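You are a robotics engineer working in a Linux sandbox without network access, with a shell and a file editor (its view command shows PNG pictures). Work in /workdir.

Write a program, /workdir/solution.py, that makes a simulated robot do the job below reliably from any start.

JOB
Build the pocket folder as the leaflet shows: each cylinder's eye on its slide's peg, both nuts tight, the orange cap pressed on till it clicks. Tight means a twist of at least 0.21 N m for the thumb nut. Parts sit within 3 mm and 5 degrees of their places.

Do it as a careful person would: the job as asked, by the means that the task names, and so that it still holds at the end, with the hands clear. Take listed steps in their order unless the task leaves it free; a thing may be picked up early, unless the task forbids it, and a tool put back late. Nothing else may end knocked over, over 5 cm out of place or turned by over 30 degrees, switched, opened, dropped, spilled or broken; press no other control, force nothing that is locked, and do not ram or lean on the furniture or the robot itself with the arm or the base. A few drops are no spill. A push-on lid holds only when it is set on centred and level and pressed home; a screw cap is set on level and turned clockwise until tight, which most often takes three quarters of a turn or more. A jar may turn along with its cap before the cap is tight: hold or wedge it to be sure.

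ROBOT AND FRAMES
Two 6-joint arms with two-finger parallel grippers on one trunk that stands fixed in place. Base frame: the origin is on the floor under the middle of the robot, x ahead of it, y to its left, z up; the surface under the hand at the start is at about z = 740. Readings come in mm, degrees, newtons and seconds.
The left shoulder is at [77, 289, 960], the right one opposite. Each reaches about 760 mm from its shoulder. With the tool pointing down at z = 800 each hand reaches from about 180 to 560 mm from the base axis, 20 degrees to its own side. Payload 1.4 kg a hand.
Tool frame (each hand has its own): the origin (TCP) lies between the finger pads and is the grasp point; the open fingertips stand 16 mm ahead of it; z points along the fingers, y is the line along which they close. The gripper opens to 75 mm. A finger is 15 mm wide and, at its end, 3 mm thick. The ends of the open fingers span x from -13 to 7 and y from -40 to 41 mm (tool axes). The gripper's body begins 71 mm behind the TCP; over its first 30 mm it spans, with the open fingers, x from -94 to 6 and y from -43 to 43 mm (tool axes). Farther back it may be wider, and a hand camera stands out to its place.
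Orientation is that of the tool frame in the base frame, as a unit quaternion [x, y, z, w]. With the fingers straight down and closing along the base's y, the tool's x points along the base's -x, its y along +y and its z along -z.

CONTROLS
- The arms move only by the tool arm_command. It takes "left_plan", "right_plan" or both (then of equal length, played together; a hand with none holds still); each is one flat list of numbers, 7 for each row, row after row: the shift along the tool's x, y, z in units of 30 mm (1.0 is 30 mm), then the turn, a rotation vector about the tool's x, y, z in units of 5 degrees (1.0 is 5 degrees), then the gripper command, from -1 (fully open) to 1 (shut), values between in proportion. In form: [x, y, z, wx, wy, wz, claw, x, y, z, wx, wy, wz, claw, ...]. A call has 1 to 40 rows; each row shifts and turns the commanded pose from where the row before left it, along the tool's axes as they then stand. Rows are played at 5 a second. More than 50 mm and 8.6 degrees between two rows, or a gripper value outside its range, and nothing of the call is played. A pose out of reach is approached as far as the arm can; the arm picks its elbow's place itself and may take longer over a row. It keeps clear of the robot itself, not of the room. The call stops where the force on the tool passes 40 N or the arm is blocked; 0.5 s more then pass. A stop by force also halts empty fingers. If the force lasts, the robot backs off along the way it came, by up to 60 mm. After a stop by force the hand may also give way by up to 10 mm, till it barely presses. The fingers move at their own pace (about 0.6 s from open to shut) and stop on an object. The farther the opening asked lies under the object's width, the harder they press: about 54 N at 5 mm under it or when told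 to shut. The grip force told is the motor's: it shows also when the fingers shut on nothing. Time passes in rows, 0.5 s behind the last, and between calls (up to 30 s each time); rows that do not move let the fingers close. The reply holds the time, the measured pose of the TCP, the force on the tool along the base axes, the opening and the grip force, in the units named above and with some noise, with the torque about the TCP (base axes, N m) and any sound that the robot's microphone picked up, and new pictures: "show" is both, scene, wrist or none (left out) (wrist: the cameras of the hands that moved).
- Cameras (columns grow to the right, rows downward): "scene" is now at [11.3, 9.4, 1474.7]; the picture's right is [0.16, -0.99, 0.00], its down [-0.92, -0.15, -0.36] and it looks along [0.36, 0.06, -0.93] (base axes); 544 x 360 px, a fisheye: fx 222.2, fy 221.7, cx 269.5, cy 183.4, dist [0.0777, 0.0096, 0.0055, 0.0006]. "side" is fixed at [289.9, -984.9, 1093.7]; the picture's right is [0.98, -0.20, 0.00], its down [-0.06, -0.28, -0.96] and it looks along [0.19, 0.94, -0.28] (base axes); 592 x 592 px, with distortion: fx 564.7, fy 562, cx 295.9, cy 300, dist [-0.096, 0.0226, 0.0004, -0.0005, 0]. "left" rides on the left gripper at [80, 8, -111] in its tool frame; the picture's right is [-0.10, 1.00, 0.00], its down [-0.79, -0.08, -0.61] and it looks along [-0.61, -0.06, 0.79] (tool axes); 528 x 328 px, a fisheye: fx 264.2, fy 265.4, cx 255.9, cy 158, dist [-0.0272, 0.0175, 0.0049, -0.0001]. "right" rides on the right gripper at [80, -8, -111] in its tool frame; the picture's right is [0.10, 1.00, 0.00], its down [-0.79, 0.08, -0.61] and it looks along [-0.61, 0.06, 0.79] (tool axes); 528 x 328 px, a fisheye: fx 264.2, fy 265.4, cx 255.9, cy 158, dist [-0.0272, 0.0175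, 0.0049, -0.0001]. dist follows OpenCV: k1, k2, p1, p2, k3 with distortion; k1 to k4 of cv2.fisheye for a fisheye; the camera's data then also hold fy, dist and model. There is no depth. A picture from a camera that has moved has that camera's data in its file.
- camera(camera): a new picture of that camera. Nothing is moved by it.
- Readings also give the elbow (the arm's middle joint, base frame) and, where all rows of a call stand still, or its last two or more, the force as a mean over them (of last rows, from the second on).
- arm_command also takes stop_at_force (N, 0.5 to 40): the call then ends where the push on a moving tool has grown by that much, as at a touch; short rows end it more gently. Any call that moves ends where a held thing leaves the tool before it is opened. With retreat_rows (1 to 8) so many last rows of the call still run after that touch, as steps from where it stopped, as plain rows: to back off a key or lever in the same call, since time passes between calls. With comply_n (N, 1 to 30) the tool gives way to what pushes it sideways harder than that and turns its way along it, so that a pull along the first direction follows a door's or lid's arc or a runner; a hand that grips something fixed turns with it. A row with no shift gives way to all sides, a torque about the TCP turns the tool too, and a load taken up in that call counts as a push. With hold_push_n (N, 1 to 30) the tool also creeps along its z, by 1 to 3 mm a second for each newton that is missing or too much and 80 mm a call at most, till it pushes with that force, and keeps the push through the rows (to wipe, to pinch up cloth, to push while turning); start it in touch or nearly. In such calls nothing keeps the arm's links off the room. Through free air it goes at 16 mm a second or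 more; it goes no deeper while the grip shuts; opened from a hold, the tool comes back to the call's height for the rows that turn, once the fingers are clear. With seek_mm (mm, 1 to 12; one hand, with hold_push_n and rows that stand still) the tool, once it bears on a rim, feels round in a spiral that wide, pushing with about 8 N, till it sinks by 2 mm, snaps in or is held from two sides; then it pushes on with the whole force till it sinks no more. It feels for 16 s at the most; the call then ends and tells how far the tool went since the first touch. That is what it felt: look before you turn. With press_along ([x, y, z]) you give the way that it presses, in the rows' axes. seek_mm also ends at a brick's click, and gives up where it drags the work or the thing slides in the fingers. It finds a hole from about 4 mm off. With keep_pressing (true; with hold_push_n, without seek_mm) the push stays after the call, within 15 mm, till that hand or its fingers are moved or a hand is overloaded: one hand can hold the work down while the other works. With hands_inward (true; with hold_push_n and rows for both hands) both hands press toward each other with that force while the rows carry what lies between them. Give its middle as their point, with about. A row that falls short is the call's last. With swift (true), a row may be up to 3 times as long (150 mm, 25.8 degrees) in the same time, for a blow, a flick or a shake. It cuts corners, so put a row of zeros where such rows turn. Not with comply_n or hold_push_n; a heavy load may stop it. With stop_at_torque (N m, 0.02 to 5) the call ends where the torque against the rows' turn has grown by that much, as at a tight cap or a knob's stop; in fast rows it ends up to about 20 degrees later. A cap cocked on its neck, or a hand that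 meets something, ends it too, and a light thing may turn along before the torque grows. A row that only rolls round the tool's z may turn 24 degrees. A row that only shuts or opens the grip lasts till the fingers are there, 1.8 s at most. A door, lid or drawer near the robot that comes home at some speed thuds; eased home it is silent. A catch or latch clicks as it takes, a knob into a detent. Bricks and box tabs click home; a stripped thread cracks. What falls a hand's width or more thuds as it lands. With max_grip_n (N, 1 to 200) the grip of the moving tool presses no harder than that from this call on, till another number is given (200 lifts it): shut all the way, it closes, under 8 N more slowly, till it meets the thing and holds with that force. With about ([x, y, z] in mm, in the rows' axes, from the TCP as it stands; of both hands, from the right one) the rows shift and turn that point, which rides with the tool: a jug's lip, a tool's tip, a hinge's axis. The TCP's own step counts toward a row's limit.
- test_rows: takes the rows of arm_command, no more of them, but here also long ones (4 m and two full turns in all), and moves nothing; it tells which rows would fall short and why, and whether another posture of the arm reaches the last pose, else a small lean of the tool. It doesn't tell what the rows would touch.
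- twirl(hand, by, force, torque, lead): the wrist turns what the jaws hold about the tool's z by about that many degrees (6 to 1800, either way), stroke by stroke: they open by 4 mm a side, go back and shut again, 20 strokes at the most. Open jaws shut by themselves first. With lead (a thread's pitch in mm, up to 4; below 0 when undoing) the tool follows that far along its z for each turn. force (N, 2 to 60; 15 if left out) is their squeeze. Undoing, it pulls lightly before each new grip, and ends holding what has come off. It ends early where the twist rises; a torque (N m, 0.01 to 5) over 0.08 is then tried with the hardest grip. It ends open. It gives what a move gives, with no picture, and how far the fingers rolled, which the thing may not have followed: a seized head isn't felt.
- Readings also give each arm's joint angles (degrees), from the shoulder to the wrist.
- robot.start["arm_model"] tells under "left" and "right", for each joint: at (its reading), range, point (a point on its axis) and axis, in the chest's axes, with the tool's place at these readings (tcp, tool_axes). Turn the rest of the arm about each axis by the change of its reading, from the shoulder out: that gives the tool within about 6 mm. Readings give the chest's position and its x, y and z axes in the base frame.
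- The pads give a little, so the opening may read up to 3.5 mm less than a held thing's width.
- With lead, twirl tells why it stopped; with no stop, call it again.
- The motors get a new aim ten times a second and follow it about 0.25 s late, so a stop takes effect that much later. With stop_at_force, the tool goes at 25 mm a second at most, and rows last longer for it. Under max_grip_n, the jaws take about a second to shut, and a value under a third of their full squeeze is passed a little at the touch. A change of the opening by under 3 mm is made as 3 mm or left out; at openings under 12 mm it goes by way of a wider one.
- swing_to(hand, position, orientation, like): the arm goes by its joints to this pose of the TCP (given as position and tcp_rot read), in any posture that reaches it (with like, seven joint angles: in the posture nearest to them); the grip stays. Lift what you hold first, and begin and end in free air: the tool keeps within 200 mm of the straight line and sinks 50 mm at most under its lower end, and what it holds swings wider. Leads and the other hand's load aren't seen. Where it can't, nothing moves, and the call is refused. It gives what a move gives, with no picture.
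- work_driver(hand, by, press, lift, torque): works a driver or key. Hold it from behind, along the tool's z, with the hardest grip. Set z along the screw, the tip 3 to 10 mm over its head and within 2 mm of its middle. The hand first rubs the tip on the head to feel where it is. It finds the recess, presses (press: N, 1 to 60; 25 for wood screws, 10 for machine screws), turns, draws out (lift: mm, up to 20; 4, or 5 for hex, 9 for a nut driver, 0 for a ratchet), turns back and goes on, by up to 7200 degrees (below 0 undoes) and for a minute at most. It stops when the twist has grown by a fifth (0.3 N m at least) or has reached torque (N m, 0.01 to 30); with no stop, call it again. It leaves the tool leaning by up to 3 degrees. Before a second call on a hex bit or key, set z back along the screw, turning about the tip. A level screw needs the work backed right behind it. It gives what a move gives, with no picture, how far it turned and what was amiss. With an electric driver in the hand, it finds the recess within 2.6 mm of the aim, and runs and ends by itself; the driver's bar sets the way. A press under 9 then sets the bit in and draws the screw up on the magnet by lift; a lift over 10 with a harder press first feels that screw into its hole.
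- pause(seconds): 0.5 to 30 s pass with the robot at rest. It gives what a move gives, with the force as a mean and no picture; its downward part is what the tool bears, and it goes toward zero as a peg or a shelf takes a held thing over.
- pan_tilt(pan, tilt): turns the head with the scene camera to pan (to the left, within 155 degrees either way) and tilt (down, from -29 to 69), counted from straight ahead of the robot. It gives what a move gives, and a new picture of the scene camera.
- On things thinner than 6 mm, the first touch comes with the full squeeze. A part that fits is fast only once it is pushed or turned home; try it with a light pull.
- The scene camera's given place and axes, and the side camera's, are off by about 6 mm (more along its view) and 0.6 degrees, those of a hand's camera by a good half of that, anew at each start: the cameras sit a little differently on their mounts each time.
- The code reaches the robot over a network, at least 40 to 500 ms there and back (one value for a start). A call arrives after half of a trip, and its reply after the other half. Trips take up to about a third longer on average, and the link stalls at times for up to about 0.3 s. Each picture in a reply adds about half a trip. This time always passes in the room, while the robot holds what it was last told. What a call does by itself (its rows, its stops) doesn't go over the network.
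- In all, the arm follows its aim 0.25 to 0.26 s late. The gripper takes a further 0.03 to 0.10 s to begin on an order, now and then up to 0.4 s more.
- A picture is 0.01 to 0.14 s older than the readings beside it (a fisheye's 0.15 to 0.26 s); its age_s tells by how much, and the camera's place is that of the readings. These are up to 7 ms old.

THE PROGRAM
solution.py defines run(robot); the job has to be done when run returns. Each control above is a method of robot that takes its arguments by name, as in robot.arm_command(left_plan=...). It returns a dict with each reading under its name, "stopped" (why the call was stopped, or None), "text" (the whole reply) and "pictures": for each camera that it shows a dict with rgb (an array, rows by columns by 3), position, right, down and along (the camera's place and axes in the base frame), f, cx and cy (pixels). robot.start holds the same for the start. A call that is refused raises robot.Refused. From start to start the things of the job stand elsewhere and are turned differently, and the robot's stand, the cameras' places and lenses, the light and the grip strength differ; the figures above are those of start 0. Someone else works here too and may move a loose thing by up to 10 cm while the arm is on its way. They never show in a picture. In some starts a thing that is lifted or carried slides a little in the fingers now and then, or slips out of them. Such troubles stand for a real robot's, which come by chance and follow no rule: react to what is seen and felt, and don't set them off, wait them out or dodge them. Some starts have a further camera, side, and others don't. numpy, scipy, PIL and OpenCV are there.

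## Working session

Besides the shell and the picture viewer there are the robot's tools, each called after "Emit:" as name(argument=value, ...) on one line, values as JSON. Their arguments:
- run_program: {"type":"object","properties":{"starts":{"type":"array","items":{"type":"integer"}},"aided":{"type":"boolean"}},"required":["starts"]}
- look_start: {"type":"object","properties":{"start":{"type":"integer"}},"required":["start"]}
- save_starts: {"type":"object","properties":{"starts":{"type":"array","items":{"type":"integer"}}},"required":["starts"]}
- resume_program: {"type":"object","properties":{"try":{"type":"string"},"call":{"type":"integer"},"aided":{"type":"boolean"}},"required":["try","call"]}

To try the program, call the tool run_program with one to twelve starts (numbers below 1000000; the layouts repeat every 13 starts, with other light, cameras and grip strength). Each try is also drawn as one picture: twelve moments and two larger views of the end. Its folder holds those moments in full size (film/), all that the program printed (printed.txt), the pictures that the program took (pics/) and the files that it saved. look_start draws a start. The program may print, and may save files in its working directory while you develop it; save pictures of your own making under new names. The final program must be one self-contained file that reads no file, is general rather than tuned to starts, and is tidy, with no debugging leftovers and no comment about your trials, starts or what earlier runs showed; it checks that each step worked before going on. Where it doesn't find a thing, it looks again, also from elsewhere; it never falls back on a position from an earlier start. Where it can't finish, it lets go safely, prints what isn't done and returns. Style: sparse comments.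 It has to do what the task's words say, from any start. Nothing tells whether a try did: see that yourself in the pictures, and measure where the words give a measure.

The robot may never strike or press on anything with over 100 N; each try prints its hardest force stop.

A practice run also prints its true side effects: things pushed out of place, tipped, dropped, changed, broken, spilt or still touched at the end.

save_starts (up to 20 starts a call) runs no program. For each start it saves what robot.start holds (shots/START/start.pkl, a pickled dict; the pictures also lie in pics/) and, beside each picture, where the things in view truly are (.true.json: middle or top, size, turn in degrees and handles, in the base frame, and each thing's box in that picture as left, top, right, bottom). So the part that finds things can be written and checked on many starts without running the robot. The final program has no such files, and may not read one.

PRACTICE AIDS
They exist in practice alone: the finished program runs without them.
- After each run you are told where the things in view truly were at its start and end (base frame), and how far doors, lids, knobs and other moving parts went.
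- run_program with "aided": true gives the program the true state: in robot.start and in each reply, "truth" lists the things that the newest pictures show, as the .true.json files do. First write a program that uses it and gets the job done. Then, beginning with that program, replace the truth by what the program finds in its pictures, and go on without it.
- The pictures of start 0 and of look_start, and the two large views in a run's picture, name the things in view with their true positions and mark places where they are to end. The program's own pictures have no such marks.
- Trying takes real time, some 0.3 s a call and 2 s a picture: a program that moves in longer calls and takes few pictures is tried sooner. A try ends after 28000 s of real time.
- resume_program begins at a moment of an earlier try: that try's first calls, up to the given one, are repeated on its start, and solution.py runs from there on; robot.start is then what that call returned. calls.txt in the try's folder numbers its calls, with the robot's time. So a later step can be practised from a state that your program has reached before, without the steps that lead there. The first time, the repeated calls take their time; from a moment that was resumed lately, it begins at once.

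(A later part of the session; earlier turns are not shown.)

Emit:
run_program(starts=[112,113,114,115,116,117,118,119,120,121,122,123])

```text
start 112: the program ran to its end; ended at 1670 s after 779 calls; force stops 0; side effects: none; picture: runs/042_start112/film.png
truly, at the start (base frame, mm): pocket template middle [296.0, 203.0, 750.0], turned -147.0 degrees; long folding slide middle [612.0, 328.0, 752.0], turned -175.0 degrees; air cylinder middle [364.0, -217.0, 757.0], turned -151.0 degrees; long folding slide middle [624.0, 218.0, 752.0], turned 82.0 degrees; air cylinder middle [255.0, -172.0, 757.0], turned -60.0 degrees; short folding slide middle [405.0, 488.0, 752.0], turned -116.0 degrees; air cylinder middle [714.0, -348.0, 757.0], turned 133.0 degrees; short folding slide middle [498.0, 255.0, 752.0], turned -125.0 degrees; air cylinder middle [474.0, -401.0, 757.0], turned 115.0 degrees; bridge bar middle [242.0, -385.0, 745.0], turned -159.0 degrees; spacer sleeve middle [528.0, -480.0, 751.0], turned 39.0 degrees; spacer sleeve middle [460.0, -241.0, 751.0], turned 62.0 degrees; thumb nut middle [510.0, -292.0, 747.0], turned 50.0 degrees; thumb nut middle [618.0, -402.0, 747.0], turned 154.0 degrees; size coding cap middle [302.0, -299.0, 752.0], turned 2.0 degrees
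truly, at the end (base frame, mm): pocket template middle [456.0, -19.0, 762.0], turned -90.0 degrees; long folding slide middle [441.0, -110.0, 764.0], turned -90.0 degrees; air cylinder middle [578.0, -84.0, 769.0], turned -26.0 degrees; long folding slide middle [441.0, 70.0, 764.0], turned 89.0 degrees; air cylinder middle [441.0, 117.0, 769.0], turned 89.0 degrees; short folding slide middle [536.0, 24.0, 764.0], turned 25.0 degrees; air cylinder middle [579.0, 44.0, 769.0], turned 25.0 degrees; short folding slide middle [536.0, -64.0, 764.0], turned -25.0 degrees; air cylinder middle [441.0, -157.0, 769.0], turned -90.0 degrees; bridge bar middle [494.0, -20.0, 778.0], turned 90.0 degrees; spacer sleeve middle [495.0, 78.0, 763.0], turned 28.0 degrees; spacer sleeve middle [495.0, -119.0, 763.0], turned 52.0 degrees; thumb nut middle [495.0, -118.0, 791.0], turned 49.0 degrees; thumb nut middle [495.0, 78.0, 791.0], turned -146.0 degrees; size coding cap middle [393.0, -155.0, 764.0], turned 123.0 degrees
Nut tight at about 0.38 N m.
Nut tight at about 0.39 N m.
The pocket folder is built.

start 113: the program ran to its end; ended at 1947 s after 803 calls; force stops 0; side effects: none; picture: runs/042_start113/film.png
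truly, at the start (base frame, mm): pocket template middle [370.0, 267.0, 750.0], turned 85.0 degrees; long folding slide middle [377.0, 393.0, 752.0], turned 100.0 degrees; air cylinder middle [254.0, 54.0, 757.0], turned 165.0 degrees; long folding slide middle [737.0, 272.0, 752.0], turned -86.0 degrees; air cylinder middle [421.0, -271.0, 757.0], turned -113.0 degrees; short folding slide middle [510.0, 403.0, 752.0], turned 160.0 degrees; air cylinder middle [300.0, -43.0, 757.0], turned 49.0 degrees; short folding slide middle [608.0, 270.0, 752.0], turned -109.0 degrees; air cylinder middle [628.0, -300.0, 757.0], turned -100.0 degrees; bridge bar middle [541.0, -514.0, 745.0], turned 54.0 degrees; spacer sleeve middle [334.0, -428.0, 751.0], turned 149.0 degrees; spacer sleeve middle [282.0, -136.0, 751.0], turned 40.0 degrees; thumb nut middle [357.0, -373.0, 747.0], turned 130.0 degrees; thumb nut middle [678.0, -413.0, 747.0], turned -165.0 degrees; size coding cap middle [657.0, -55.0, 752.0], turned 48.0 degrees
truly, at the end (base frame, mm): pocket template middle [456.0, -20.0, 762.0], turned -90.0 degrees; long folding slide middle [441.0, 70.0, 764.0], turned 90.0 degrees; air cylinder middle [579.0, -84.0, 769.0], turned -25.0 degrees; long folding slide middle [441.0, -111.0, 764.0], turned -90.0 degrees; air cylinder middle [441.0, -158.0, 769.0], turned -89.0 degrees; short folding slide middle [536.0, 24.0, 764.0], turned 26.0 degrees; air cylinder middle [440.0, 117.0, 769.0], turned 90.0 degrees; short folding slide middle [535.0, -64.0, 764.0], turned -25.0 degrees; air cylinder middle [578.0, 45.0, 769.0], turned 25.0 degrees; bridge bar middle [494.0, -20.0, 778.0], turned 90.0 degrees; spacer sleeve middle [495.0, -118.0, 763.0], turned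 148.0 degrees; spacer sleeve middle [495.0, 78.0, 763.0], turned 80.0 degrees; thumb nut middle [495.0, -118.0, 791.0], turned -110.0 degrees; thumb nut middle [495.0, 78.0, 791.0], turned 7.0 degrees; size coding cap middle [393.0, -155.0, 764.0], turned -102.0 degrees
Nut tight at about 0.40 N m.
Nut tight at about 0.38 N m.
The pocket folder is built.

start 114: the program ran to its end; ended at 1714 s after 813 calls; force stops 0; side effects: none; picture: runs/042_start114/film.png
truly, at the start (base frame, mm): pocket template middle [308.0, 208.0, 750.0], turned -167.0 degrees; long folding slide middle [482.0, 298.0, 752.0], turned -5.0 degrees; air cylinder middle [506.0, -268.0, 757.0], turned -106.0 degrees; long folding slide middle [713.0, 388.0, 752.0], turned 163.0 degrees; air cylinder middle [480.0, -362.0, 757.0], turned 148.0 degrees; short folding slide middle [508.0, 409.0, 752.0], turned -105.0 degrees; air cylinder middle [285.0, -118.0, 757.0], turned -80.0 degrees; short folding slide middle [349.0, 38.0, 752.0], turned 111.0 degrees; air cylinder middle [677.0, -259.0, 757.0], turned -180.0 degrees; bridge bar middle [521.0, -526.0, 745.0], turned -51.0 degrees; spacer sleeve middle [349.0, -347.0, 751.0], turned 37.0 degrees; spacer sleeve middle [331.0, -25.0, 751.0], turned 62.0 degrees; thumb nut middle [786.0, -234.0, 747.0], turned -145.0 degrees; thumb nut middle [581.0, -389.0, 747.0], turned 62.0 degrees; size coding cap middle [779.0, -296.0, 752.0], turned -67.0 degrees
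truly, at the end (base frame, mm): pocket template middle [506.0, -20.0, 762.0], turned -90.0 degrees; long folding slide middle [491.0, 70.0, 764.0], turned 90.0 degrees; air cylinder middle [629.0, -83.0, 769.0], turned -26.0 degrees; long folding slide middle [491.0, -111.0, 764.0], turned -90.0 degrees; air cylinder middle [490.0, -157.0, 769.0], turned -90.0 degrees; short folding slide middle [586.0, -63.0, 764.0], turned -26.0 degrees; air cylinder middle [491.0, 118.0, 769.0], turned 90.0 degrees; short folding slide middle [586.0, 23.0, 764.0], turned 26.0 degrees; air cylinder middle [628.0, 45.0, 769.0], turned 26.0 degrees; bridge bar middle [545.0, -20.0, 778.0], turned 90.0 degrees; spacer sleeve middle [544.0, -118.0, 763.0], turned -173.0 degrees; spacer sleeve middle [545.0, 78.0, 763.0], turned 81.0 degrees; thumb nut middle [545.0, 78.0, 791.0], turned -134.0 degrees; thumb nut middle [545.0, -118.0, 791.0], turned 103.0 degrees; size coding cap middle [443.0, -155.0, 764.0], turned 93.0 degrees
Nut tight at about 0.39 N m.
Nut tight at about 0.38 N m.
The pocket folder is built.

start 115: the program ran to its end; ended at 1608 s after 770 calls; force stops 0; side effects: none; picture: runs/042_start115/film.png
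truly, at the start (base frame, mm): pocket template middle [312.0, 136.0, 750.0], turned -124.0 degrees; long folding slide middle [429.0, 387.0, 752.0], turned -178.0 degrees; air cylinder middle [592.0, -541.0, 757.0], turned -45.0 degrees; long folding slide middle [569.0, 372.0, 752.0], turned -140.0 degrees; air cylinder middle [477.0, 156.0, 757.0], turned 142.0 degrees; short folding slide middle [771.0, 203.0, 752.0], turned -175.0 degrees; air cylinder middle [442.0, -465.0, 757.0], turned -103.0 degrees; short folding slide middle [642.0, 234.0, 752.0], turned 99.0 degrees; air cylinder middle [610.0, -328.0, 757.0], turned -57.0 degrees; bridge bar middle [290.0, -489.0, 745.0], turned -104.0 degrees; spacer sleeve middle [329.0, -324.0, 751.0], turned -13.0 degrees; spacer sleeve middle [312.0, -208.0, 751.0], turned -43.0 degrees; thumb nut middle [651.0, -434.0, 747.0], turned 8.0 degrees; thumb nut middle [495.0, -329.0, 747.0], turned -61.0 degrees; size coding cap middle [560.0, -450.0, 752.0], turned -125.0 degrees
truly, at the end (base frame, mm): pocket template middle [506.0, -70.0, 762.0], turned -90.0 degrees; long folding slide middle [491.0, 20.0, 764.0], turned 90.0 degrees; air cylinder middle [628.0, -134.0, 769.0], turned -25.0 degrees; long folding slide middle [491.0, -161.0, 764.0], turned -90.0 degrees; air cylinder middle [491.0, 68.0, 769.0], turned 90.0 degrees; short folding slide middle [586.0, -27.0, 764.0], turned 26.0 degrees; air cylinder middle [491.0, -208.0, 769.0], turned -90.0 degrees; short folding slide middle [586.0, -114.0, 764.0], turned -25.0 degrees; air cylinder middle [628.0, -6.0, 769.0], turned 26.0 degrees; bridge bar middle [546.0, -69.0, 778.0], turned -90.0 degrees; spacer sleeve middle [546.0, 28.0, 763.0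], turned 135.0 degrees; spacer sleeve middle [545.0, -168.0, 763.0], turned 107.0 degrees; thumb nut middle [545.0, 28.0, 791.0], turned 166.0 degrees; thumb nut middle [545.0, -168.0, 791.0], turned 9.0 degrees; size coding cap middle [443.0, -205.0, 764.0], turned -156.0 degrees
Nut tight at about 0.39 N m.
Nut tight at about 0.39 N m.
The pocket folder is built.

start 116: the program ran to its end; ended at 1557 s after 764 calls; force stops 0; side effects: none; picture: runs/042_start116/film.png
truly, at the start (base frame, mm): pocket template middle [301.0, 109.0, 750.0], turned -89.0 degrees; long folding slide middle [565.0, 325.0, 752.0], turned -37.0 degrees; air cylinder middle [362.0, -2.0, 757.0], turned 161.0 degrees; long folding slide middle [746.0, 391.0, 752.0], turned -105.0 degrees; air cylinder middle [270.0, -130.0, 757.0], turned 117.0 degrees; short folding slide middle [441.0, 404.0, 752.0], turned -171.0 degrees; air cylinder middle [587.0, -271.0, 757.0], turned -120.0 degrees; short folding slide middle [644.0, 190.0, 752.0], turned -19.0 degrees; air cylinder middle [363.0, -136.0, 757.0], turned -104.0 degrees; bridge bar middle [534.0, -423.0, 745.0], turned -3.0 degrees; spacer sleeve middle [611.0, -365.0, 751.0], turned 158.0 degrees; spacer sleeve middle [786.0, -264.0, 751.0], turned 125.0 degrees; thumb nut middle [323.0, -284.0, 747.0], turned 33.0 degrees; thumb nut middle [496.0, -248.0, 747.0], turned -122.0 degrees; size coding cap middle [570.0, -371.0, 752.0], turned 0.0 degrees
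truly, at the end (base frame, mm): pocket template middle [506.0, -20.0, 762.0], turned -90.0 degrees; long folding slide middle [491.0, -110.0, 764.0], turned -90.0 degrees; air cylinder middle [491.0, -158.0, 769.0], turned -89.0 degrees; long folding slide middle [491.0, 71.0, 764.0], turned 90.0 degrees; air cylinder middle [491.0, 118.0, 769.0], turned 89.0 degrees; short folding slide middle [586.0, 24.0, 764.0], turned 25.0 degrees; air cylinder middle [627.0, -84.0, 769.0], turned -25.0 degrees; short folding slide middle [585.0, -64.0, 764.0], turned -26.0 degrees; air cylinder middle [627.0, 44.0, 769.0], turned 26.0 degrees; bridge bar middle [544.0, -19.0, 778.0], turned 90.0 degrees; spacer sleeve middle [545.0, -118.0, 763.0], turned 139.0 degrees; spacer sleeve middle [545.0, 78.0, 763.0], turned 88.0 degrees; thumb nut middle [545.0, -118.0, 791.0], turned -156.0 degrees; thumb nut middle [545.0, 78.0, 791.0], turned 37.0 degrees; size coding cap middle [443.0, -155.0, 764.0], turned -141.0 degrees
Nut tight at about 0.41 N m.
Nut tight at about 0.40 N m.
The pocket folder is built.

start 117: the program ran to its end; ended at 1679 s after 843 calls; force stops 0; side effects: none; picture: runs/042_start117/film.png
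truly, at the start (base frame, mm): pocket template middle [343.0, 268.0, 750.0], turned -33.0 degrees; long folding slide middle [743.0, 339.0, 752.0], turned 6.0 degrees; air cylinder middle [342.0, -87.0, 757.0], turned 45.0 degrees; long folding slide middle [549.0, 427.0, 752.0], turned -39.0 degrees; air cylinder middle [276.0, -184.0, 757.0], turned 155.0 degrees; short folding slide middle [641.0, 251.0, 752.0], turned 156.0 degrees; air cylinder middle [656.0, -282.0, 757.0], turned 174.0 degrees; short folding slide middle [345.0, 63.0, 752.0], turned 153.0 degrees; air cylinder middle [637.0, -361.0, 757.0], turned -17.0 degrees; bridge bar middle [552.0, -477.0, 745.0], turned 8.0 degrees; spacer sleeve middle [621.0, -221.0, 751.0], turned 31.0 degrees; spacer sleeve middle [412.0, -367.0, 751.0], turned 113.0 degrees; thumb nut middle [430.0, -244.0, 747.0], turned -54.0 degrees; thumb nut middle [555.0, -284.0, 747.0], turned 123.0 degrees; size coding cap middle [505.0, -344.0, 752.0], turned -51.0 degrees
truly, at the end (base frame, mm): pocket template middle [506.0, -20.0, 762.0], turned -90.0 degrees; long folding slide middle [491.0, -110.0, 764.0], turned -90.0 degrees; air cylinder middle [491.0, -157.0, 769.0], turned -89.0 degrees; long folding slide middle [491.0, 70.0, 764.0], turned 90.0 degrees; air cylinder middle [629.0, -84.0, 769.0], turned -25.0 degrees; short folding slide middle [585.0, 24.0, 764.0], turned 26.0 degrees; air cylinder middle [628.0, 44.0, 769.0], turned 25.0 degrees; short folding slide middle [585.0, -64.0, 764.0], turned -26.0 degrees; air cylinder middle [491.0, 117.0, 769.0], turned 91.0 degrees; bridge bar middle [545.0, -20.0, 778.0], turned 90.0 degrees; spacer sleeve middle [546.0, 78.0, 763.0], turned -80.0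 degrees; spacer sleeve middle [545.0, -118.0, 763.0], turned 3.0 degrees; thumb nut middle [545.0, -118.0, 791.0], turned -63.0 degrees; thumb nut middle [545.0, 78.0, 791.0], turned 55.0 degrees; size coding cap middle [443.0, -155.0, 764.0], turned -21.0 degrees
Nut tight at about 0.39 N m.
Nut tight at about 0.38 N m.
The pocket folder is built.

start 118: the program ran to its end; ended at 1776 s after 745 calls; force stops 0; side effects: none; picture: runs/042_start118/film.png
truly, at the start (base frame, mm): pocket template middle [352.0, 427.0, 750.0], turned -14.0 degrees; long folding slide middle [241.0, 270.0, 752.0], turned -131.0 degrees; air cylinder middle [404.0, -146.0, 757.0], turned 167.0 degrees; long folding slide middle [675.0, 568.0, 752.0], turned 78.0 degrees; air cylinder middle [270.0, -22.0, 757.0], turned 65.0 degrees; short folding slide middle [539.0, 464.0, 752.0], turned 4.0 degrees; air cylinder middle [338.0, 91.0, 757.0], turned -153.0 degrees; short folding slide middle [551.0, 385.0, 752.0], turned -167.0 degrees; air cylinder middle [569.0, -233.0, 757.0], turned 134.0 degrees; bridge bar middle [410.0, -382.0, 745.0], turned -117.0 degrees; spacer sleeve middle [374.0, -87.0, 751.0], turned -25.0 degrees; spacer sleeve middle [418.0, -89.0, 751.0], turned -37.0 degrees; thumb nut middle [764.0, -292.0, 747.0], turned 18.0 degrees; thumb nut middle [712.0, -182.0, 747.0], turned -84.0 degrees; size coding cap middle [268.0, -116.0, 752.0], turned 81.0 degrees
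truly, at the end (base frame, mm): pocket template middle [456.0, 130.0, 762.0], turned -90.0 degrees; long folding slide middle [441.0, 220.0, 764.0], turned 89.0 degrees; air cylinder middle [441.0, -7.0, 769.0], turned -90.0 degrees; long folding slide middle [441.0, 39.0, 764.0], turned -90.0 degrees; air cylinder middle [578.0, 193.0, 769.0], turned 26.0 degrees; short folding slide middle [536.0, 87.0, 764.0], turned -26.0 degrees; air cylinder middle [441.0, 268.0, 769.0], turned 90.0 degrees; short folding slide middle [536.0, 173.0, 764.0], turned 25.0 degrees; air cylinder middle [579.0, 66.0, 769.0], turned -26.0 degrees; bridge bar middle [496.0, 131.0, 778.0], turned -90.0 degrees; spacer sleeve middle [495.0, 228.0, 763.0], turned 17.0 degrees; spacer sleeve middle [496.0, 32.0, 763.0], turned -16.0 degrees; thumb nut middle [495.0, 228.0, 791.0], turned 46.0 degrees; thumb nut middle [495.0, 32.0, 791.0], turned -32.0 degrees; size coding cap middle [393.0, -5.0, 764.0], turned -69.0 degrees
Nut tight at about 0.39 N m.
Nut tight at about 0.41 N m.
The pocket folder is built.

start 119: the program ran to its end; ended at 1855 s after 777 calls; force stops 0; side effects: none; picture: runs/042_start119/film.png
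truly, at the start (base frame, mm): pocket template middle [216.0, 6.0, 750.0], turned 59.0 degrees; long folding slide middle [477.0, 301.0, 752.0], turned 141.0 degrees; air cylinder middle [478.0, -493.0, 757.0], turned -18.0 degrees; long folding slide middle [446.0, 140.0, 752.0], turned 110.0 degrees; air cylinder middle [481.0, -587.0, 757.0], turned 46.0 degrees; short folding slide middle [642.0, 362.0, 752.0], turned 45.0 degrees; air cylinder middle [263.0, -162.0, 757.0], turned -173.0 degrees; short folding slide middle [555.0, 164.0, 752.0], turned -125.0 degrees; air cylinder middle [714.0, -439.0, 757.0], turned -150.0 degrees; bridge bar middle [243.0, -518.0, 745.0], turned 23.0 degrees; spacer sleeve middle [450.0, -655.0, 751.0], turned 147.0 degrees; spacer sleeve middle [559.0, -452.0, 751.0], turned 146.0 degrees; thumb nut middle [643.0, -339.0, 747.0], turned 120.0 degrees; thumb nut middle [376.0, -367.0, 747.0], turned 46.0 degrees; size coding cap middle [585.0, -363.0, 752.0], turned 19.0 degrees
truly, at the end (base frame, mm): pocket template middle [457.0, -120.0, 762.0], turned -90.0 degrees; long folding slide middle [441.0, -211.0, 764.0], turned -90.0 degrees; air cylinder middle [441.0, -257.0, 769.0], turned -90.0 degrees; long folding slide middle [441.0, -30.0, 764.0], turned 90.0 degrees; air cylinder middle [441.0, 18.0, 769.0], turned 90.0 degrees; short folding slide middle [535.0, -76.0, 764.0], turned 25.0 degrees; air cylinder middle [579.0, -184.0, 769.0], turned -26.0 degrees; short folding slide middle [536.0, -164.0, 764.0], turned -26.0 degrees; air cylinder middle [578.0, -57.0, 769.0], turned 25.0 degrees; bridge bar middle [496.0, -119.0, 778.0], turned -90.0 degrees; spacer sleeve middle [495.0, -22.0, 763.0],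 turned -134.0 degrees; spacer sleeve middle [495.0, -218.0, 763.0], turned -18.0 degrees; thumb nut middle [495.0, -22.0, 791.0], turned -150.0 degrees; thumb nut middle [495.0, -218.0, 791.0], turned 28.0 degrees; size coding cap middle [393.0, -255.0, 764.0], turned 9.0 degrees; folded jeans middle [532.0, 834.0, 846.0], turned 84.0 degrees
Nut tight at about 0.38 N m.
Nut tight at about 0.38 N m.
The pocket folder is built.

start 120: the program ran to its end; ended at 1835 s after 865 calls; force stops 0; side effects: none; picture: runs/042_start120/film.png
truly, at the start (base frame, mm): pocket template middle [531.0, 275.0, 750.0], turned -81.0 degrees; long folding slide middle [264.0, 186.0, 752.0], turned -46.0 degrees; air cylinder middle [365.0, -267.0, 757.0], turned 80.0 degrees; long folding slide middle [727.0, 434.0, 752.0], turned 6.0 degrees; air cylinder middle [582.0, -339.0, 757.0], turned 137.0 degrees; short folding slide middle [315.0, 376.0, 752.0], turned -87.0 degrees; air cylinder middle [342.0, 40.0, 757.0], turned -162.0 degrees; short folding slide middle [545.0, 404.0, 752.0], turned 55.0 degrees; air cylinder middle [659.0, -263.0, 757.0], turned -91.0 degrees; bridge bar middle [302.0, -454.0, 745.0], turned 16.0 degrees; spacer sleeve middle [773.0, -383.0, 751.0], turned -142.0 degrees; spacer sleeve middle [586.0, -250.0, 751.0], turned 44.0 degrees; thumb nut middle [463.0, -278.0, 747.0], turned -44.0 degrees; thumb nut middle [467.0, -392.0, 747.0], turned 59.0 degrees; size coding cap middle [685.0, -419.0, 752.0], turned 159.0 degrees
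truly, at the end (base frame, mm): pocket template middle [506.0, -20.0, 762.0], turned -90.0 degrees; long folding slide middle [491.0, 70.0, 764.0], turned 89.0 degrees; air cylinder middle [492.0, 118.0, 769.0], turned 90.0 degrees; long folding slide middle [491.0, -110.0, 764.0], turned -90.0 degrees; air cylinder middle [628.0, 45.0, 769.0], turned 25.0 degrees; short folding slide middle [585.0, -64.0, 764.0], turned -26.0 degrees; air cylinder middle [491.0, -158.0, 769.0], turned -90.0 degrees; short folding slide middle [585.0, 24.0, 764.0], turned 26.0 degrees; air cylinder middle [628.0, -84.0, 769.0], turned -25.0 degrees; bridge bar middle [545.0, -20.0, 778.0], turned -90.0 degrees; spacer sleeve middle [545.0, 78.0, 763.0], turned -45.0 degrees; spacer sleeve middle [545.0, -119.0, 763.0], turned -5.0 degrees; thumb nut middle [545.0, -118.0, 791.0], turned 16.0 degrees; thumb nut middle [545.0, 78.0, 791.0], turned -150.0 degrees; size coding cap middle [443.0, -155.0, 764.0], turned 140.0 degrees
Trying again: the right arm fell short: stopped in row 9 (right hand): the held thing left the tool; the commanded pose is now the measured one.
Trying again: the fingers would not settle round a nut.
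Nut tight at about 0.40 N m.
Nut tight at about 0.38 N m.
The pocket folder is built.

start 121: the program ran to its end; ended at 1870 s after 897 calls; force stops 0; side effects: none; picture: runs/042_start121/film.png
truly, at the start (base frame, mm): pocket template middle [493.0, 367.0, 750.0], turned -90.0 degrees; long folding slide middle [452.0, 602.0, 752.0], turned 161.0 degrees; air cylinder middle [362.0, -139.0, 757.0], turned 52.0 degrees; long folding slide middle [664.0, 424.0, 752.0], turned -177.0 degrees; air cylinder middle [384.0, 71.0, 757.0], turned -171.0 degrees; short folding slide middle [740.0, 293.0, 752.0], turned 60.0 degrees; air cylinder middle [406.0, 200.0, 757.0], turned 179.0 degrees; short folding slide middle [374.0, 481.0, 752.0], turned -150.0 degrees; air cylinder middle [684.0, -269.0, 757.0], turned -178.0 degrees; bridge bar middle [362.0, -288.0, 745.0], turned -5.0 degrees; spacer sleeve middle [531.0, -291.0, 751.0], turned 2.0 degrees; spacer sleeve middle [541.0, -149.0, 751.0], turned -118.0 degrees; thumb nut middle [795.0, -280.0, 747.0], turned -27.0 degrees; thumb nut middle [501.0, -203.0, 747.0], turned 37.0 degrees; size coding cap middle [620.0, -127.0, 752.0], turned -80.0 degrees
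truly, at the end (base frame, mm): pocket template middle [507.0, 79.0, 762.0], turned -90.0 degrees; long folding slide middle [491.0, 170.0, 764.0], turned 90.0 degrees; air cylinder middle [491.0, -58.0, 769.0], turned -89.0 degrees; long folding slide middle [491.0, -11.0, 764.0], turned -90.0 degrees; air cylinder middle [491.0, 218.0, 769.0], turned 90.0 degrees; short folding slide middle [586.0, 36.0, 764.0], turned -25.0 degrees; air cylinder middle [628.0, 144.0, 769.0], turned 25.0 degrees; short folding slide middle [585.0, 124.0, 764.0], turned 25.0 degrees; air cylinder middle [628.0, 16.0, 769.0], turned -26.0 degrees; bridge bar middle [545.0, 80.0, 778.0], turned 90.0 degrees; spacer sleeve middle [545.0, -18.0, 763.0], turned 91.0 degrees; spacer sleeve middle [545.0, 178.0, 763.0], turned 109.0 degrees; thumb nut middle [545.0, 178.0, 791.0], turned -33.0 degrees; thumb nut middle [545.0, -18.0, 791.0], turned 158.0 degrees; size coding cap middle [443.0, -55.0, 764.0], turned -178.0 degrees
Nut tight at about 0.39 N m.
Nut tight at about 0.38 N m.
The pocket folder is built.

start 122: the program ran to its end; ended at 2348 s after 992 calls; force stops 0; side effects: none; picture: runs/042_start122/film.png
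truly, at the start (base frame, mm): pocket template middle [274.0, 105.0, 750.0], turned -93.0 degrees; long folding slide middle [487.0, 532.0, 752.0], turned -173.0 degrees; air cylinder middle [799.0, -232.0, 757.0], turned 46.0 degrees; long folding slide middle [732.0, 554.0, 752.0], turned -20.0 degrees; air cylinder middle [543.0, -314.0, 757.0], turned -129.0 degrees; short folding slide middle [484.0, 399.0, 752.0], turned -162.0 degrees; air cylinder middle [509.0, -144.0, 757.0], turned -51.0 degrees; short folding slide middle [606.0, 485.0, 752.0], turned -149.0 degrees; air cylinder middle [640.0, -200.0, 757.0], turned 59.0 degrees; bridge bar middle [373.0, -410.0, 745.0], turned -46.0 degrees; spacer sleeve middle [708.0, -214.0, 751.0], turned 164.0 degrees; spacer sleeve middle [373.0, 58.0, 751.0], turned -124.0 degrees; thumb nut middle [359.0, -19.0, 747.0], turned 65.0 degrees; thumb nut middle [395.0, -170.0, 747.0], turned 128.0 degrees; size coding cap middle [694.0, -284.0, 752.0], turned 31.0 degrees
truly, at the end (base frame, mm): pocket template middle [506.0, 80.0, 762.0], turned -90.0 degrees; long folding slide middle [491.0, 170.0, 764.0], turned 90.0 degrees; air cylinder middle [628.0, 16.0, 769.0], turned -26.0 degrees; long folding slide middle [491.0, -11.0, 764.0], turned -90.0 degrees; air cylinder middle [491.0, -58.0, 769.0], turned -90.0 degrees; short folding slide middle [585.0, 124.0, 764.0], turned 25.0 degrees; air cylinder middle [629.0, 144.0, 769.0], turned 26.0 degrees; short folding slide middle [586.0, 37.0, 764.0], turned -26.0 degrees; air cylinder middle [490.0, 217.0, 769.0], turned 89.0 degrees; bridge bar middle [545.0, 79.0, 778.0], turned -90.0 degrees; spacer sleeve middle [545.0, -17.0, 763.0], turned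 135.0 degrees; spacer sleeve middle [545.0, 178.0, 763.0], turned -123.0 degrees; thumb nut middle [545.0, 178.0, 791.0], turned 85.0 degrees; thumb nut middle [545.0, -18.0, 791.0], turned 125.0 degrees; size coding cap middle [443.0, -55.0, 764.0], turned -30.0 degrees
Nut tight at about 0.40 N m.
Nut tight at about 0.42 N m.
The pocket folder is built.

start 123: the program ran to its end; ended at 1957 s after 819 calls; force stops 0; side effects: none; picture: runs/042_start123/film.png
truly, at the start (base frame, mm): pocket template middle [458.0, 260.0, 750.0], turned -172.0 degrees; long folding slide middle [395.0, 400.0, 752.0], turned 80.0 degrees; air cylinder middle [459.0, -307.0, 757.0], turned -85.0 degrees; long folding slide middle [787.0, 330.0, 752.0], turned -18.0 degrees; air cylinder middle [564.0, -221.0, 757.0], turned -164.0 degrees; short folding slide middle [608.0, 356.0, 752.0], turned -154.0 degrees; air cylinder middle [276.0, -225.0, 757.0], turned 131.0 degrees; short folding slide middle [637.0, 251.0, 752.0], turned 148.0 degrees; air cylinder middle [705.0, -319.0, 757.0], turned -98.0 degrees; bridge bar middle [463.0, -491.0, 745.0], turned 98.0 degrees; spacer sleeve middle [534.0, -313.0, 751.0], turned -167.0 degrees; spacer sleeve middle [670.0, -248.0, 751.0], turned 93.0 degrees; thumb nut middle [323.0, -49.0, 747.0], turned 69.0 degrees; thumb nut middle [349.0, -326.0, 747.0], turned -49.0 degrees; size coding cap middle [573.0, -401.0, 752.0], turned -102.0 degrees
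truly, at the end (base frame, mm): pocket template middle [505.0, -19.0, 762.0], turned -90.0 degrees; long folding slide middle [491.0, 71.0, 764.0], turned 90.0 degrees; air cylinder middle [491.0, -157.0, 769.0], turned -89.0 degrees; long folding slide middle [491.0, -110.0, 764.0], turned -90.0 degrees; air cylinder middle [629.0, 44.0, 769.0], turned 26.0 degrees; short folding slide middle [586.0, 23.0, 764.0], turned 26.0 degrees; air cylinder middle [491.0, 118.0, 769.0], turned 90.0 degrees; short folding slide middle [585.0, -63.0, 764.0], turned -25.0 degrees; air cylinder middle [628.0, -84.0, 769.0], turned -24.0 degrees; bridge bar middle [545.0, -20.0, 778.0], turned -90.0 degrees; spacer sleeve middle [544.0, -118.0, 763.0], turned 3.0 degrees; spacer sleeve middle [546.0, 78.0, 763.0], turned 35.0 degrees; thumb nut middle [545.0, -118.0, 791.0], turned 109.0 degrees; thumb nut middle [545.0, 78.0, 791.0], turned 120.0 degrees; size coding cap middle [443.0, -155.0, 764.0], turned 138.0 degrees
Nut tight at about 0.40 N m.
Nut tight at about 0.40 N m.
The pocket folder is built.
```

View /workdir/runs/042_start120/film.png

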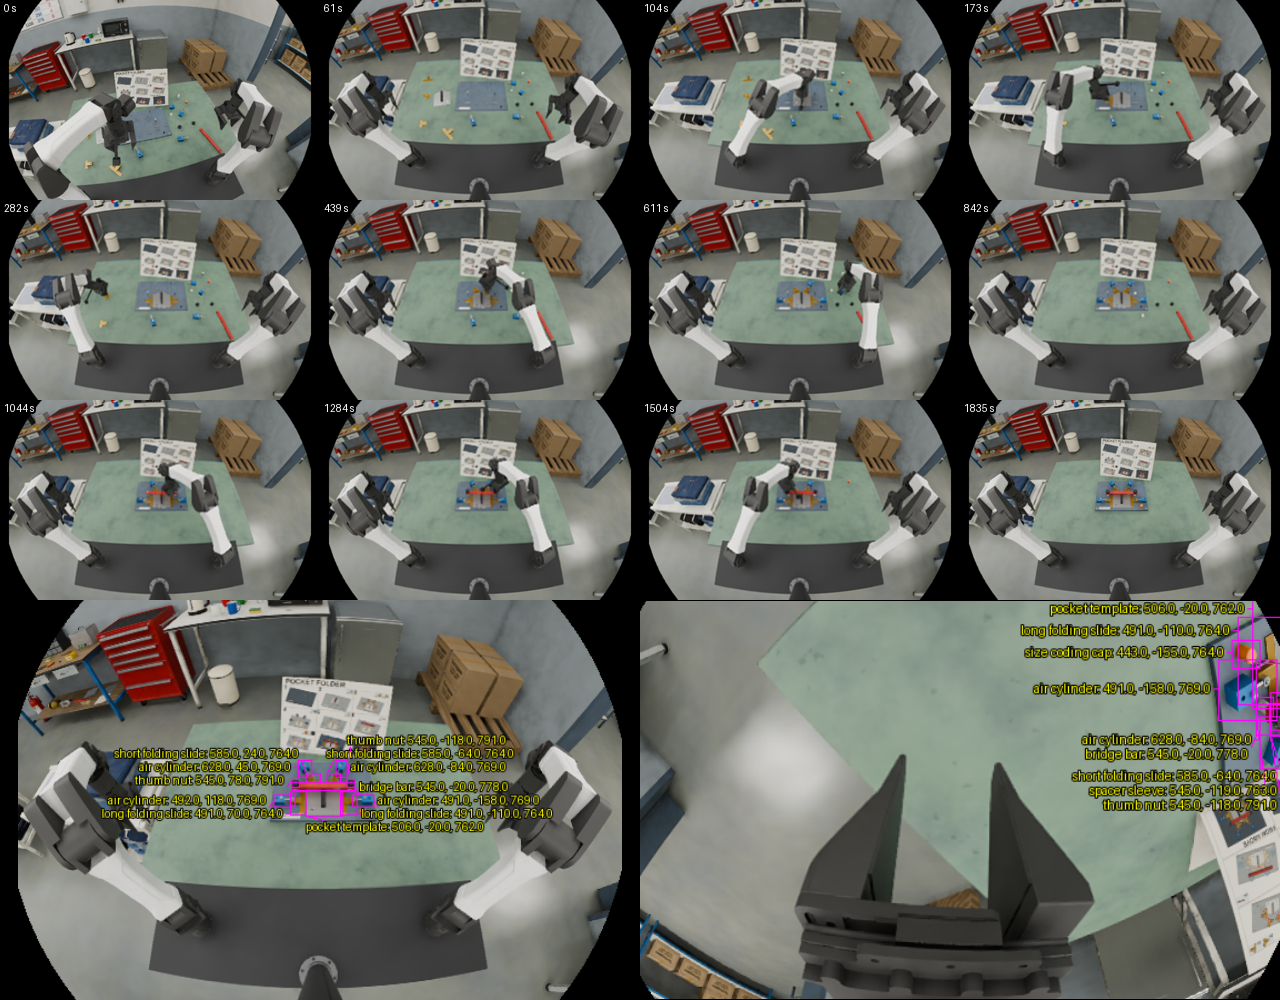

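```bash
cd /workdir; cmp solution.py dev/final_042.py && cmp solution.py runs/042_start123/solution.py && echo same; wc -l solution.py; grep -nE "dbg|truth|pickle|#D|np\.load|imread|imwrite|sleep" solution.py; echo "-- comments"; grep -n "^\s*#" solution.py | grep -v -- "-----"; python3 -m pyflakes solution.py 2>&1 | head; ls runs/042_start120/film
```

```text
same
1941 solution.py
-- comments
281:# A finger's sections from its tip back: z, least x, inner y, outer y.
336:# How else a part may lie after a fall: its turn, the regrasps to stand it up, and how far off it may be set down so.
756:    # Filter state: joint offsets, sag, backlash, local joint error, base error, tool error, local shift.
760:    # Friction holds a joint while its aim lies within BAND of it. WAY is the direction in which it arrives.
1026:# Where to pinch: x, y, height of the fingertips' lowest corner, headings, width, cost.
1037:# Where to pinch a tumbled part from any side: a point, the line along which the fingers close, width.
1254:# The leaflet's steps: the seats on the plate, the height over them at which a part meets its pins, and where on the part.
1265:# How high over its seat a part stops until it is turned or pressed home.
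1268:# Where to aim, in turn, when a part that looks lined up stands on its pin: along the line of sight, and across it.
1270:# Views over the table: azimuth and distance from the shoulder, height, lean, roll.
1548:        # Opened wider than 60 mm, a finger would catch the edge of a slide's blade.
1679:        # A slide's blade is aimed clear of the rails' ends; if it lands on the template, it is pushed back off that.
1680:        # Other parts are aimed short by as much as the hand creeps ahead on its way down.
python3.13: No module named pyflakes
00_0s.png
01_61s.png
02_104s.png
03_173s.png
04_282s.png
05_439s.png
06_611s.png
07_842s.png
08_1044s.png
09_1284s.png
10_1504s.png
11_1835s.png
```

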